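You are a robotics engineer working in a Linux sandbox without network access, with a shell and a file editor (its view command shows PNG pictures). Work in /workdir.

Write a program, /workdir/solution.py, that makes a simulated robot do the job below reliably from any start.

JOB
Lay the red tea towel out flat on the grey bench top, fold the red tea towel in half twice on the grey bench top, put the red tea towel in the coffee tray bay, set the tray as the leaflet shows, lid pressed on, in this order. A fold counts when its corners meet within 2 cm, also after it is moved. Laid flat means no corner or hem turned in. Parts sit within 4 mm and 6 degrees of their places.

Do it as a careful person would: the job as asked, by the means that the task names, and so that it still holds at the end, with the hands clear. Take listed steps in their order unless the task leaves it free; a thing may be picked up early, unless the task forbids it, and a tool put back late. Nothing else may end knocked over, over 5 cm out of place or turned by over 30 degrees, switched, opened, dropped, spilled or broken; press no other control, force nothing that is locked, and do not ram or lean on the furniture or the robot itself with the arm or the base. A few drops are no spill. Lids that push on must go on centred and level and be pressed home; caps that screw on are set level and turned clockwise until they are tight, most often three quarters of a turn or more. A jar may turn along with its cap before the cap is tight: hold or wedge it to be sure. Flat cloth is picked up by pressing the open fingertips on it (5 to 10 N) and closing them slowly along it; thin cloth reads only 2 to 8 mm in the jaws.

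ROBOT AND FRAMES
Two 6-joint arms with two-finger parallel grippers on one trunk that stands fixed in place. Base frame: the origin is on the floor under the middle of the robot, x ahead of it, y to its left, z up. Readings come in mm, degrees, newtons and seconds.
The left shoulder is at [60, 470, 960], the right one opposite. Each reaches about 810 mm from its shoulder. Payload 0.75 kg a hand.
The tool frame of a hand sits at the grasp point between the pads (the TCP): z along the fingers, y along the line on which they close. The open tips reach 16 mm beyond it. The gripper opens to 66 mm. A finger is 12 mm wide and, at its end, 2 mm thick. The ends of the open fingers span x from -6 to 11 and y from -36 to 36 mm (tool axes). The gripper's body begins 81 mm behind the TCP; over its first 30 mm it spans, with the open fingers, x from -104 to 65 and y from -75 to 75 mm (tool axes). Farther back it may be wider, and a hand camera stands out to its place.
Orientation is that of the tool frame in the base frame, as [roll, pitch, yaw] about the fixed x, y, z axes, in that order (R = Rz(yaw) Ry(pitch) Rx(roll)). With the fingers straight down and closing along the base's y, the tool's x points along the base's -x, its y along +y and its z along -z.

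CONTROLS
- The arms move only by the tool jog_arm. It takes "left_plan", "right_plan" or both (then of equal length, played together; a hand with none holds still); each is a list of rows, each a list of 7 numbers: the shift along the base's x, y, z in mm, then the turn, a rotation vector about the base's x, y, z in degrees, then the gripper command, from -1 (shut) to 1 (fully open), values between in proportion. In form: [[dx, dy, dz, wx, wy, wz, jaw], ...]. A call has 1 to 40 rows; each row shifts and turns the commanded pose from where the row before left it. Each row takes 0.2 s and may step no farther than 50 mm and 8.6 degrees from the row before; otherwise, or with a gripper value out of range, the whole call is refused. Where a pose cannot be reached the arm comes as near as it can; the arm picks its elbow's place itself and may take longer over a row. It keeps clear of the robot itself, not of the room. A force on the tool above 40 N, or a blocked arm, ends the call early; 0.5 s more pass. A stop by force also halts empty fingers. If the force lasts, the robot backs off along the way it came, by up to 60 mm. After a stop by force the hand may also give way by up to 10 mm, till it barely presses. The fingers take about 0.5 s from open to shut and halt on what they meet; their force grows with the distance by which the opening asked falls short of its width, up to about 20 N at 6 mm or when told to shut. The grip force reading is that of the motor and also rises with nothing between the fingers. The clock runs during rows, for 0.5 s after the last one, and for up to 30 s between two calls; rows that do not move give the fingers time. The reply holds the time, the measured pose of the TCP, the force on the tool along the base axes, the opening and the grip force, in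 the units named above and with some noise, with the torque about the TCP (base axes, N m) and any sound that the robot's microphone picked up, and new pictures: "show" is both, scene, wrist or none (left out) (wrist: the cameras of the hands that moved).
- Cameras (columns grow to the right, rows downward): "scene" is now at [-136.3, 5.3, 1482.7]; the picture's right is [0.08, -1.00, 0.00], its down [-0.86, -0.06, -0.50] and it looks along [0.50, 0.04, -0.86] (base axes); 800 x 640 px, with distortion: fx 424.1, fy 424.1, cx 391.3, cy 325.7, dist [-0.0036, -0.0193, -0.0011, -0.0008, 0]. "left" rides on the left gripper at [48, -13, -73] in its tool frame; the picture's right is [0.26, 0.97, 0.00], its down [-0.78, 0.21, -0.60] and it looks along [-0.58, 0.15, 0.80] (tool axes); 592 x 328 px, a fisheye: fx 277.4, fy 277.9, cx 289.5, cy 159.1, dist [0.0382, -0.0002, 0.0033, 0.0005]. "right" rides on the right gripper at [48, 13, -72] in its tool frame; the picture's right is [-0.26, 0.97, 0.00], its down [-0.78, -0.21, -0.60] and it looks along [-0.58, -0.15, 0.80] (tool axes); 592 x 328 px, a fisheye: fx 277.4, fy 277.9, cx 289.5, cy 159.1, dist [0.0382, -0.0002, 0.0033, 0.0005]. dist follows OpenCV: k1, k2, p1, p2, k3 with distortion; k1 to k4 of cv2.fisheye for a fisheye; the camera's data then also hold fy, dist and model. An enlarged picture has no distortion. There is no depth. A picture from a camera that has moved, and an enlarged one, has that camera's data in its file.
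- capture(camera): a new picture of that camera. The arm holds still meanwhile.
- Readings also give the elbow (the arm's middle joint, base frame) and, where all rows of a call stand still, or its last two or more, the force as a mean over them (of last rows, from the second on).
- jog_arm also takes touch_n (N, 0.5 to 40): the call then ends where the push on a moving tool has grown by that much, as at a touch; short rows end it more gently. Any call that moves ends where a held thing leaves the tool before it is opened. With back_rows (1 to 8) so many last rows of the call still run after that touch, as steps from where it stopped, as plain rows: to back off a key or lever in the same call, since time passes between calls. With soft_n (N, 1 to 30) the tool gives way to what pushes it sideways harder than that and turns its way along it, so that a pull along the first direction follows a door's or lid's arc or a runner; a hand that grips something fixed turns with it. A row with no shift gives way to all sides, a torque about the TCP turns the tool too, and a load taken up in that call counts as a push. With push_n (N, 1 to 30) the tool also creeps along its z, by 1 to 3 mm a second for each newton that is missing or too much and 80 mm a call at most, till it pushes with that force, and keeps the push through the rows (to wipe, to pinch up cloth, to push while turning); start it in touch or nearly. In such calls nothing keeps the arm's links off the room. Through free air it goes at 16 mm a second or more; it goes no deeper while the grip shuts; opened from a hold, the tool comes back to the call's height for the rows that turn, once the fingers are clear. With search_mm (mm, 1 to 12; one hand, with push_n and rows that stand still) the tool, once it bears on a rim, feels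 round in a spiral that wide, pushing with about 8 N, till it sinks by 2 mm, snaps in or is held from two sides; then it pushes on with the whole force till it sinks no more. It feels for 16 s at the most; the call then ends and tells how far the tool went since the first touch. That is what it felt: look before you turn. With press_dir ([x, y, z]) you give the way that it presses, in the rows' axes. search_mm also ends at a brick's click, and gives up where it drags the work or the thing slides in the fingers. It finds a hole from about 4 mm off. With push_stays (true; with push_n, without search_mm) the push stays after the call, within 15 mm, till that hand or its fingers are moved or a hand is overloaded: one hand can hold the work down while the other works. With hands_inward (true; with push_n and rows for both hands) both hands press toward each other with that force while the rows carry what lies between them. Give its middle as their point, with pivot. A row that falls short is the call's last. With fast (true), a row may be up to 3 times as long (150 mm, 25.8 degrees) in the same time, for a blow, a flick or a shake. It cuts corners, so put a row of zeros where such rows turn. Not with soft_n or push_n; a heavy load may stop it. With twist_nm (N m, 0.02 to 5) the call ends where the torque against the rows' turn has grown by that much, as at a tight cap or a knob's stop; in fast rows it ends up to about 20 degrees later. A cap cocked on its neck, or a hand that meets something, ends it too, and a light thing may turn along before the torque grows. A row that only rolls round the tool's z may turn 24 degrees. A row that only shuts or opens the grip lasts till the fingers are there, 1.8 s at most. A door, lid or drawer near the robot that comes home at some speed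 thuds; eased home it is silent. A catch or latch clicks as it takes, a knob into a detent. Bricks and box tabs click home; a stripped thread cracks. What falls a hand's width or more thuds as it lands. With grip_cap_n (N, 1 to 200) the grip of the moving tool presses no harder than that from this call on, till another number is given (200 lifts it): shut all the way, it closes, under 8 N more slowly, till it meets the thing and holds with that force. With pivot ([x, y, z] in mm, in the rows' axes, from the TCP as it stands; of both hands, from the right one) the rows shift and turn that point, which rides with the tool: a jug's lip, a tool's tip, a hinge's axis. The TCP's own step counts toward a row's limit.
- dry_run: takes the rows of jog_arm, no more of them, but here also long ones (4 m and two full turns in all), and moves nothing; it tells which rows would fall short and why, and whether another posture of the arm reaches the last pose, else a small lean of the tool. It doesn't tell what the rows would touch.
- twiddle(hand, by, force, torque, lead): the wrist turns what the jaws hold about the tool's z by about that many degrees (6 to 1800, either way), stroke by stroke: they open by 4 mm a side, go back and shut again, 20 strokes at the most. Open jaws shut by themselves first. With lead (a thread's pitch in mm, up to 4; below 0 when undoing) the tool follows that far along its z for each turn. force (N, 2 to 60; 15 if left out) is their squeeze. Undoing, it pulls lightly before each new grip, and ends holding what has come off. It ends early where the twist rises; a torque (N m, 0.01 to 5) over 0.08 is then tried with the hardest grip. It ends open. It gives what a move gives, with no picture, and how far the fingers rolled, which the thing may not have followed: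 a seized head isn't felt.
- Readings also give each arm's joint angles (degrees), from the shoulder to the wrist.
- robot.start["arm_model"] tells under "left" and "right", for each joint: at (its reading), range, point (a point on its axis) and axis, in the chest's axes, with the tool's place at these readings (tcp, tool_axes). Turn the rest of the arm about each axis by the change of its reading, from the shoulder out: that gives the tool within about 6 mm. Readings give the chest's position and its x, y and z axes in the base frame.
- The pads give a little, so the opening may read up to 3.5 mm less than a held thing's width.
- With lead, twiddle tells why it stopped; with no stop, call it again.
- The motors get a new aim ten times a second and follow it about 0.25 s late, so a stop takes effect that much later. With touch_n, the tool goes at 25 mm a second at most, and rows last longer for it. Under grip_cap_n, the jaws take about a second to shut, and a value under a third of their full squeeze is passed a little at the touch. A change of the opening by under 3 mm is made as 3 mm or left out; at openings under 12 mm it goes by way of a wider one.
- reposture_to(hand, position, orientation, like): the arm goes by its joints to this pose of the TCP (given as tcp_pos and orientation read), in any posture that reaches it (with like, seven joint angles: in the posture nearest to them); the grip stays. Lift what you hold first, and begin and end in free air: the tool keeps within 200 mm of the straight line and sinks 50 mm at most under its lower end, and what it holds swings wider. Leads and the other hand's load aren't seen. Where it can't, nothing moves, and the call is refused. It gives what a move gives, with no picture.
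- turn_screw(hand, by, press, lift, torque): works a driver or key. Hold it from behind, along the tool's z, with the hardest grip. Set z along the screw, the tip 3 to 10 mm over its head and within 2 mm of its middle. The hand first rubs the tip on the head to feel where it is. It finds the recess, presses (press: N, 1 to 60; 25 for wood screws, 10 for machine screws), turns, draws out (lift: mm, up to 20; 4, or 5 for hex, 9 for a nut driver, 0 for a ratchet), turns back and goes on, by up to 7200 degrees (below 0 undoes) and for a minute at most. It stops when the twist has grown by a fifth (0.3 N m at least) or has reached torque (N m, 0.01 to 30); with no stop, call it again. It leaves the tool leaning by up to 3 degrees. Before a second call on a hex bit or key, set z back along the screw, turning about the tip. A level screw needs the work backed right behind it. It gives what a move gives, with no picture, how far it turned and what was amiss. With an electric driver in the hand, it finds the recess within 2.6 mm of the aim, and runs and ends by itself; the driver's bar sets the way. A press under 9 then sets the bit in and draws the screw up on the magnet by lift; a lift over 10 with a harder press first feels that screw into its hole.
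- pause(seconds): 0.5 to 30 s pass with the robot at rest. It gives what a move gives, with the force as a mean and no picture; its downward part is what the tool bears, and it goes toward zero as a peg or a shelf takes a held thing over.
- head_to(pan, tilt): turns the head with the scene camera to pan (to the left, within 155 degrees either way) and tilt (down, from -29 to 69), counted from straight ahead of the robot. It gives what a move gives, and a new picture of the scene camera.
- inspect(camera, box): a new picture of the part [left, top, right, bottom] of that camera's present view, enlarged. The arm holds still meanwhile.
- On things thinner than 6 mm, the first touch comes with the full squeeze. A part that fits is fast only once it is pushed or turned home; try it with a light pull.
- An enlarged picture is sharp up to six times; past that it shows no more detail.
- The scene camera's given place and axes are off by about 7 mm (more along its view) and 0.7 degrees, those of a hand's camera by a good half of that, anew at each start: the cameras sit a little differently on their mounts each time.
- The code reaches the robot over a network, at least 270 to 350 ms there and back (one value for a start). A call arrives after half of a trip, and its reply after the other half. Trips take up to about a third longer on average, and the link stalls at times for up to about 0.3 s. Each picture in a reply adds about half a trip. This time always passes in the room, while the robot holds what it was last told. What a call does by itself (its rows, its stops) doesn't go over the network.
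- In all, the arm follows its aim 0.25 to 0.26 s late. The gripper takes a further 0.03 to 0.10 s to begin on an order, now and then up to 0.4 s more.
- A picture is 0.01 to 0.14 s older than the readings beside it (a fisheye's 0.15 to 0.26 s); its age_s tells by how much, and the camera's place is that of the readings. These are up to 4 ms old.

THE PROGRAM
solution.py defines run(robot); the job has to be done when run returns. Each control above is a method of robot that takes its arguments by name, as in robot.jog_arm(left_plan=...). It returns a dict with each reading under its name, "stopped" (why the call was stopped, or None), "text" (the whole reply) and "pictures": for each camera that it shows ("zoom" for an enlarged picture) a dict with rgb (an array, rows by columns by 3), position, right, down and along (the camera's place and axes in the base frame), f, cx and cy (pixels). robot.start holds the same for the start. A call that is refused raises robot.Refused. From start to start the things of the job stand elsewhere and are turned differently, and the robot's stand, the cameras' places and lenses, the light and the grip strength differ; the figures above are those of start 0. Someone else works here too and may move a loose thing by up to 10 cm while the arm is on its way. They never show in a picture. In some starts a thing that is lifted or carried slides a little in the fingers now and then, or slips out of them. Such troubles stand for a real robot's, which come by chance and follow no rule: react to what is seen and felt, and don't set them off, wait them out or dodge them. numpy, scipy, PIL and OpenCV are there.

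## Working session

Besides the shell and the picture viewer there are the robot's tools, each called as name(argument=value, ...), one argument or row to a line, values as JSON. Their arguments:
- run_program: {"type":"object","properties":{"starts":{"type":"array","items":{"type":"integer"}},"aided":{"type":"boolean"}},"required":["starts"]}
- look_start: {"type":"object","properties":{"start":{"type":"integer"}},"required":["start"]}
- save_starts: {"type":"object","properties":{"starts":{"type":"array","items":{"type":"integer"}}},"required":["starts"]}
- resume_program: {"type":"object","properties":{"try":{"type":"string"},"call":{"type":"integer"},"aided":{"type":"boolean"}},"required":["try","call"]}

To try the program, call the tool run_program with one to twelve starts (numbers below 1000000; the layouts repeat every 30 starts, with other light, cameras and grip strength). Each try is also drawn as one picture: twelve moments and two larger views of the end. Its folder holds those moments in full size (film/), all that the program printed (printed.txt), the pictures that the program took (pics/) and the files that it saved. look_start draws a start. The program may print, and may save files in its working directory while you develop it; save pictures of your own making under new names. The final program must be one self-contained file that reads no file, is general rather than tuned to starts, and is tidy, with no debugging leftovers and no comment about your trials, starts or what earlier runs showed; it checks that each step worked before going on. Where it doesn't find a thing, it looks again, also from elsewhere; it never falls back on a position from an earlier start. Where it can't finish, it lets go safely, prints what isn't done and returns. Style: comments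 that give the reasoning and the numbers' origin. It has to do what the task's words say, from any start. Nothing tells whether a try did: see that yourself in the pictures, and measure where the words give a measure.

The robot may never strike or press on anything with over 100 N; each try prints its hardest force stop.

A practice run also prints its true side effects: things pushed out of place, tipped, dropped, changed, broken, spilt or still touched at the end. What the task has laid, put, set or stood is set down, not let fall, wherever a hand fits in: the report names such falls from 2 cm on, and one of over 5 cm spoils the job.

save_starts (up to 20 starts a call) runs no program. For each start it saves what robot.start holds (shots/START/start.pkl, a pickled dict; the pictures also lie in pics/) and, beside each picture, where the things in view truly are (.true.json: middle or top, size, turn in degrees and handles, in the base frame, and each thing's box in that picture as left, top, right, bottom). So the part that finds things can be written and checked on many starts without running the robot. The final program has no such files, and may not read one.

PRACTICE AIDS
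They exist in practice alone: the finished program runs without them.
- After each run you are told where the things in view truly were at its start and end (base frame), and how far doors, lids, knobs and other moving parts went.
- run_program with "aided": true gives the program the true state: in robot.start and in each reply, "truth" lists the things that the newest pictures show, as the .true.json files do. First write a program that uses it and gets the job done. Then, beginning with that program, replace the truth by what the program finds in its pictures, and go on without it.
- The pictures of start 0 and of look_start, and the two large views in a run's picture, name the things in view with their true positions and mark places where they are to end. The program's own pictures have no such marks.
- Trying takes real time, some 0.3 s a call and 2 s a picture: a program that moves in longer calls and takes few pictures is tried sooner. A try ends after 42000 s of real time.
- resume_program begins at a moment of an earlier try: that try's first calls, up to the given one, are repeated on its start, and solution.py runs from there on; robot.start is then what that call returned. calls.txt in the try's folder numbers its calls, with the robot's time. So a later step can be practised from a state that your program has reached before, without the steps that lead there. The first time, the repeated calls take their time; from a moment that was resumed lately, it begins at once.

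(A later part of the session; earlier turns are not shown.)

```bash
cd /workdir; for d in runs/163_* runs/165_* runs/166_*; do awk '/ catch /{match($0,/len [0-9]+ w [0-9.]+/); s=substr($0,RSTART+4,RLENGTH-4); split(s,a," "); match($0,/true d \[ *[0-9]+/); d=substr($0,RSTART+8,RLENGTH-8)+0; if(a[3]>0.3) printf "%s(%d) ", a[1],d; else printf "- "} /LONG HEM/{f=1} f&&/SHEET/{printf "=>%s; ", $NF; f=0} /UNDONE no tip/{printf "=>NOTIP; "} /UNDONE the (towel left|cloth)/{printf "=>X; "}' $d/log.txt; echo; done; sed -n 1,30p dev/things.py | grep -nE "^[A-Z_, ]+=" ; grep -n "L(\|show(\|dbg" dev/things.py dev/fit.py
```

```text
213(42) 407(19) =>1.00; =>X; 430(21) =>0.99; 
238(140) 421(35) =>0.97; 
90(13) - 307(28) 366(56) 387(56) - - 398(47) =>0.89; 
154(159) 433(46) =>0.86; =>X; 432(22) =>0.80; - - 208(175) =>X; 
203(146) 427(28) =>X; 367(28) 452(28) =>0.89; 
284(100) - 411(32) =>0.93; 
125(111) 387(54) =>NOTIP; - 383(50) 452(22) =>0.98; =>X; 317(69) 431(14) =>0.92; 
148(15) 427(25) =>0.88; 
265(73) 402(40) =>0.80; 208(187) 426(33) =>0.93; 
244(111) - 460(45) =>0.94; 
- - 266(77) 445(18) =>0.99; 
254(63) 436(23) =>0.89; 
211(36) 334(84) 427(28) =>0.82; =>X; 
201(85) 442(54) =>X; 435(19) =>0.98; 
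- 118(20) 436(34) =>0.98; 
219(152) 382(63) 422(20) =>0.89; 
339(125) 431(22) =>1.00; 
115(65) - 318(14) 453(25) =>0.97; =>X; 
240(12) 383(34) 420(37) =>0.89; 
227(113) - - 443(26) =>0.77; 
292(81) 435(41) =>0.99; 
- - 253(63) 429(19) =>0.95; 
266(116) - 427(11) 422(15) =>0.99; 278(165) 282(27) 292(166) 423(48) =>NOTIP; 
248(66) 391(50) =>0.96; 292(147) 428(25) =>X; - 418(21) =>0.92; 
228(115) 435(38) =>0.88; 294(128) 458(18) =>X; 
272(90) - 434(30) =>0.72; 243(174) 423(32) =>0.90; 
- - 154(104) 419(31) =>0.54; - 211(152) 416(29) =>NOTIP; 420(31) =>0.87; 
219(90) 423(10) =>0.99; =>X; 
135(27) 331(93) 434(30) =>0.82; 275(91) 435(29) =>0.86; 
223(136) - 427(19) =>0.86; 221(187) - 423(27) =>0.99; 
- 260(109) 411(72) =>0.70; 253(171) 417(33) =>0.89; 
184(92) 433(19) =>0.98; 382(26) 419(27) =>NOTIP; 432(23) =>0.87; 
- - 201(111) 419(13) =>0.88; 
289(74) 408(25) =>X; 408(36) =>1.00; =>X; 
5:BENCH = 740.0
6:PLATFORM = 200, 835     # the front edge and the top of what the robot stands on
8:TRAY_HALF, TRAY_FLOOR, TRAY_RIM, RING_TOP = vec(128, 185), 745.5, 770.0, 756.0
9:RINGS = vec(*[(x, y, TRAY_FLOOR) for x in (77.4, 0, -77.4) for y in (-56, -134)])
10:BAY = vec(0, 84, TRAY_FLOOR)
11:TRAY_WALLS = np.concatenate([box(-128, -185, 128, 185, TRAY_RIM, 3), box(-123, -180, 123, 180, TRAY_RIM, 3),
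13:TRAY_FOOT = np.concatenate([box(-123, -180, 123, 180, TRAY_FLOOR, 3),
15:RING_EDGES = np.array([np.concatenate([circle(at_height(ring, RING_TOP), r) for r in (25.3, 30.6)]) for ring in RINGS])
16:TRAY_EDGES = np.concatenate([TRAY_WALLS, *RING_EDGES])
18:LEAFLET_SLOPE = axis_of(vec(28.8, 0))
19:SHAPES = {"blue cup": CUP, "white cup": CUP, "sugar pot": POT, "milk flask": FLASK, "lid": LID}
20:FOR_RINGS = ["sugar pot", "milk flask", "blue cup", "blue cup", "white cup", "white cup"]
dev/things.py:75:    L('   plan cost',cost[kinds,rings]*10)
```

```bash
cd /workdir; cat dev/things.py; sed -n '/^class Shape/,$p' dev/fit.py; grep -n "^def \|^class \|^[A-Z]" dev/fit.py | head -30
```

```text
# ---------------------------------------------------------------------------
# Finding the tray, the leaflet and the crockery
# ---------------------------------------------------------------------------

BENCH = 740.0
PLATFORM = 200, 835     # the front edge and the top of what the robot stands on
# The tray in its own axes (x across it, y toward the bay), measured in enlarged pictures.
TRAY_HALF, TRAY_FLOOR, TRAY_RIM, RING_TOP = vec(128, 185), 745.5, 770.0, 756.0
RINGS = vec(*[(x, y, TRAY_FLOOR) for x in (77.4, 0, -77.4) for y in (-56, -134)])
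BAY = vec(0, 84, TRAY_FLOOR)
TRAY_WALLS = np.concatenate([box(-128, -185, 128, 185, TRAY_RIM, 3), box(-123, -180, 123, 180, TRAY_RIM, 3),
                             *[line((-120, y, 766), (120, y, 766), 2) for y in (-12, -18)]])
TRAY_FOOT = np.concatenate([box(-123, -180, 123, 180, TRAY_FLOOR, 3),
                            *[line((-120, y, TRAY_FLOOR), (120, y, TRAY_FLOOR), 2) for y in (-12, -18)]])
RING_EDGES = np.array([np.concatenate([circle(at_height(ring, RING_TOP), r) for r in (25.3, 30.6)]) for ring in RINGS])
TRAY_EDGES = np.concatenate([TRAY_WALLS, *RING_EDGES])
# The leaflet is 420 by 300 mm and leans back by 29 degrees. Its plan of the tray is drawn at 0.245 of life size.
LEAFLET_SLOPE = axis_of(vec(28.8, 0))
SHAPES = {"blue cup": CUP, "white cup": CUP, "sugar pot": POT, "milk flask": FLASK, "lid": LID}
FOR_RINGS = ["sugar pot", "milk flask", "blue cup", "blue cup", "white cup", "white cup"]


def standing(edges, curves):
    return lambda poses, blur: edges.support(placed(curves, poses), blur)


def search(edges, curves, poses, spread):
    """The best pose of a standing thing, and its score."""
    starts = peaks(standing(edges, curves[::2]), poses, 20, 4, 4)
    return max((refine(standing(edges, curves), start, spread) for start in starts), key=lambda r: r[1])


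def on_leaflet(points):
    return BENCH * UP + points[..., :1] * LEAFLET_SLOPE + points[..., 1:2] * vec(0, 1, 0)


def on_plan(points):
    return on_leaflet(vec(66, -151.5, 0) + 0.245 * points)


LEAFLET_EDGES = np.concatenate([on_leaflet(box(0, -209, 301, 209, 0, 4)), on_leaflet(box(7, -200, 271, 200, 0, 2)),
                                on_plan(box(-128, -185, 128, 185, 0, 2))])


def colours(view, points):
    """The picture's colours at some points, as fractions of the grey of bench and paper."""
    image = cv2.GaussianBlur(view.rgb.astype(np.float32), (0, 0), 2) + 1
    pixels = image[::4, ::4].reshape(-1, 3)
    paleness = pixels.min(1)
    grey = np.median(pixels[paleness > np.percentile(paleness, 75)], 0)
    u, v = np.moveaxis(np.clip(view.pixel(points), 0, vec(*image.shape[1::-1]) - 1).astype(int), -1, 0)
    return image[v, u] / grey


def looks_like(kind, view, tops):
    """Whether the colour just inside a vessel's mouth, or on the lid's knob, suits a kind of thing."""
    aside = {CUP: 18, POT: 18, FLASK: 9, LID: 4}[SHAPES[kind]] * unit(np.cross(UP, np.reshape(tops, (-1, 3)).mean(0) - view.position))
    seen = colours(view, np.stack([tops + aside, tops - aside]))
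    r, g, b = np.moveaxis(seen.min(0) if kind == "milk flask" else seen.mean(0), -1, 0)
    if np.ndim(r)==0: _col.append(vec(r,g,b))
    plain = (b < 1.5 * r) & (r < 1.35 * b)
    return {"blue cup": b >= 1.5 * r, "white cup": plain & (g > 0.42), "sugar pot": plain & (g <= 0.42),
            "milk flask": (b < 0.5 * g) & (r < 1.45 * g), "lid": (r > 1.25 * b) & (b > 0.45 * g)}[kind]
_col=[]

def read_leaflet(view, leaflet):
    """What the plan shows in each ring. Taking the best match for all six at once allows for one being hidden."""
    plan = np.concatenate([on_plan(box(-128, -185, 128, 185, 0, 2)), *[on_plan(circle(ring, 23)) for ring in RINGS]])
    pose = refine(standing(Edges(view), plan), leaflet, [3, 3, 0.3])[0]
    seen = np.log(colours(view, placed(on_plan(RINGS), pose)))
    printed = {"sugar pot": (0.57, 0.43, 0.29), "milk flask": (0.59, 0.48, 0.24),
               "blue cup": (0.22, 0.27, 0.42), "white cup": (0.72, 0.7, 0.65)}
    cost = np.array([[min(np.linalg.norm(c - np.log(printed[kind])), 0.8) for c in seen] for kind in FOR_RINGS])
    kinds, rings = linear_sum_assignment(cost)
    L('   plan cost',cost[kinds,rings]*10)
    return [FOR_RINGS[k] for k in np.argsort(rings)], int((cost[kinds, rings] > 0.45).sum())


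class Item:
    """A piece of crockery: the middle of its top and the direction of its axis."""

    def __init__(self, kind, pose, score=0.0):
        self.kind, self.shape, self.pose, self.score = kind, SHAPES[kind], np.asarray(pose, float), score
        self.top, self.axis = self.pose[:3], axis_of(self.pose[3:])
        self.foot = self.top - self.shape.height * self.axis
        self.tilt = float(np.linalg.norm(self.pose[3:]))

    def fitted(self, edges, spread, tries=2):
        return Item(self.kind, *max((refine(self.shape.score(edges), self.pose, spread) for _ in range(tries)),
                                    key=lambda r: r[1]))

    def moved(self, top, axis):
        return Item(self.kind, [*top, *tilt_of(axis)], self.score)


def survey(view, middle, half, kinds):
    """The pieces of crockery that stand or lean within a rectangle on the bench."""
    edges = Edges(view)
    spots = lattice(*[np.arange(m - h, m + h, 4) for m, h in zip(middle, half)])
    tilts = [vec(0, 0)] + [18 * toward(a)[:2] for a in range(0, 360, 45)]
    found = []
    for kind in kinds:
        shape = SHAPES[kind]
        tops = np.column_stack([spots, np.full(len(spots), TRAY_FLOOR + shape.height)])
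        tops = tops[looks_like(kind, view, tops)]
        if len(tops):
            poses = np.vstack([np.column_stack([tops, np.tile(tilt, (len(tops), 1))]) for tilt in tilts])
            found += [Item(kind, pose).fitted(edges, [3, 3, 3, 6, 6], 1) for pose in peaks(shape.score(edges), poses, 12, 6, 2)]
    items = []
    for item in sorted(found, key=lambda item: -item.score):
        taken = [other for other in items if other.kind == item.kind]
        if (item.score > 0.28 and item.tilt < 30 and len(taken) < max(1, FOR_RINGS.count(item.kind))
                and all(dist(item.top, other.top) > 25 for other in items) and looks_like(item.kind, view, item.top)):
            items.append(item); item.col=_col[-1]
    return items
class Shape:
    """A turned thing, described by (radius, depth below its top) in mm.

    From the side, `circles` show whole, `skirts` by their near half and `sides`, stretches of the profile,
    where the line of sight grazes them. From close above, the circles and the `deep` ones are all that shows."""

    def __init__(self, height, circles, skirts, sides, deep=()):
        self.height, self.circles, self.skirts, self.sides, self.deep = height, circles, skirts, sides, list(deep)
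        self.radius = max(r for r, _ in circles + self.deep)

    def outline(self, poses, eye):
        """Its curves as seen from `eye`, for poses (top x, y, z, tilt toward x, y)."""
        top, axis = poses[:, :3], axis_of(poses[:, 3:])
        above = ((eye - top) * axis).sum(1, keepdims=True)
        facing = eye - top - above * axis
        aside = np.linalg.norm(facing, axis=1, keepdims=True) + 1e-6
        facing = facing / aside
        t = np.linspace(0.05, 0.95, 10)
        if eye[2] < 1200:
            curves = [(r, depth, 2 * np.pi * (t + k) / 3) for r, depth in self.circles + self.deep for k in range(3)]
        else:
            curves = [(r, depth, np.pi * (t + k)) for r, depth in self.circles for k in range(2)]
            curves += [(r, depth, (2 * t - 1) * np.arccos(np.minimum(r / aside, 0.9))) for r, depth in self.skirts]
            for (r0, d0), (r1, d1) in self.sides:
                r, depth = r0 + t * (r1 - r0), d0 + t * (d1 - d0)
                grazing = np.arccos(np.clip((r - (r1 - r0) / (d1 - d0) * (above + depth)) / aside, -1, 1))
                curves += [(r, depth, grazing), (r, depth, -grazing)]
        local = np.stack([np.stack(np.broadcast_arrays(r * np.cos(a), r * np.sin(a), 0 * aside - depth), -1)
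                          for r, depth, a in curves], 1)
        return top[:, None, None] + local @ np.stack([facing, np.cross(axis, facing), axis], 1)[:, None]

    def score(self, edges):
        eye, (outer, _), (inner, _) = edges.view.position, *self.circles

        def merit(poses, blur):
            """Deeper curves get no credit where they pass behind the rim, whose strong edges would draw them."""
            curves, top, axis = self.outline(poses, eye), poses[:, None, None, :3], axis_of(poses[:, None, None, 3:])
            depth, above = ((top - curves) * axis).sum(-1), ((eye - top) * axis).sum(-1)
            crossing = np.linalg.norm(eye + (curves - eye) * (above / (above + depth))[..., None] - top, axis=-1)
            return edges.support(curves, blur, (depth > 5) & (inner - 1.2 < crossing) & (crossing < outer + 1.2))
        return merit


# Profiles measured in enlarged pictures.
CUP = Shape(58, [(26.9, 0.5), (23.9, 0.4)], [(23.7, 57.5)], [((26.9, 1), (23.6, 55))], [(20.7, 54)])
POT = Shape(62, [(25.3, 0.4), (22.5, 0.4)], [(23.9, 61)], [((25.3, 1), (24.3, 59))], [(21.3, 58)])
FLASK = Shape(75, [(18.6, 0.5), (15.7, 0.3)], [(23.1, 73.8)], [((16.6, 16), (24.3, 39)), ((24.3, 39), (23.6, 72))],
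              [(20.5, 71), (24.3, 39)])
LID = Shape(29, [(8.8, 0.3), (26, 16)], [(26.3, 21.2), (9.1, 15), (23.3, 27.8)], [((9.1, 2), (9.1, 15))])


def line(a, b, pieces=1):
    """A straight edge as curves of ten points each."""
    return np.linspace(a, b, 10 * pieces + 2)[1:-1].reshape(pieces, 10, -1)


def box(x0, y0, x1, y1, z, pieces=2):
    corners = vec((x0, y0, z), (x1, y0, z), (x1, y1, z), (x0, y1, z))
    return np.concatenate([line(a, b, pieces) for a, b in zip(corners, np.roll(corners, 1, 0))])


def circle(centre, radius):
    a = np.radians(np.arange(0, 360, 18)).reshape(2, 10)
    return centre + radius * np.stack([np.cos(a), np.sin(a), 0 * a], -1)


def placed(points, poses):
    """Points of a thing that stands on the bench, for poses (x, y, heading)."""
    poses = np.asarray(poses, float)
    x, y, a = (poses[..., k].reshape(poses.shape[:-1] + (1,) * (np.ndim(points) - 1)) for k in range(3))
    c, s, (px, py, pz) = np.cos(np.radians(a)), np.sin(np.radians(a)), np.moveaxis(np.asarray(points, float), -1, 0)
    return np.stack([x + c * px - s * py, y + s * px + c * py, pz + 0 * x], -1)


def peaks(score, poses, apart, count, blur):
    """The best of many poses, no two of them nearer than `apart`."""
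    merit = np.concatenate([score(part, blur) for part in np.array_split(poses, len(poses) // 3000 + 1)])
    found = []
    while len(found) < count and merit.max() > 0:
        found.append(poses[np.argmax(merit)])
        merit[np.hypot(*(poses - found[-1])[:, :2].T) < apart] = 0
    return found


def lattice(*ranges):
    return np.stack(np.meshgrid(*ranges), -1).reshape(-1, len(ranges)).astype(float)
5:RANDOM = np.random.default_rng(0)
8:class Edges:
39:def refine(score, guess, spread, blur=4):
55:def axis_of(tilt):
61:def tilt_of(axis):
65:class Shape:
109:CUP = Shape(58, [(26.9, 0.5), (23.9, 0.4)], [(23.7, 57.5)], [((26.9, 1), (23.6, 55))], [(20.7, 54)])
110:POT = Shape(62, [(25.3, 0.4), (22.5, 0.4)], [(23.9, 61)], [((25.3, 1), (24.3, 59))], [(21.3, 58)])
111:FLASK = Shape(75, [(18.6, 0.5), (15.7, 0.3)], [(23.1, 73.8)], [((16.6, 16), (24.3, 39)), ((24.3, 39), (23.6, 72))],
113:LID = Shape(29, [(8.8, 0.3), (26, 16)], [(26.3, 21.2), (9.1, 15), (23.3, 27.8)], [((9.1, 2), (9.1, 15))])
116:def line(a, b, pieces=1):
121:def box(x0, y0, x1, y1, z, pieces=2):
126:def circle(centre, radius):
131:def placed(points, poses):
139:def peaks(score, poses, apart, count, blur):
149:def lattice(*ranges):
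```

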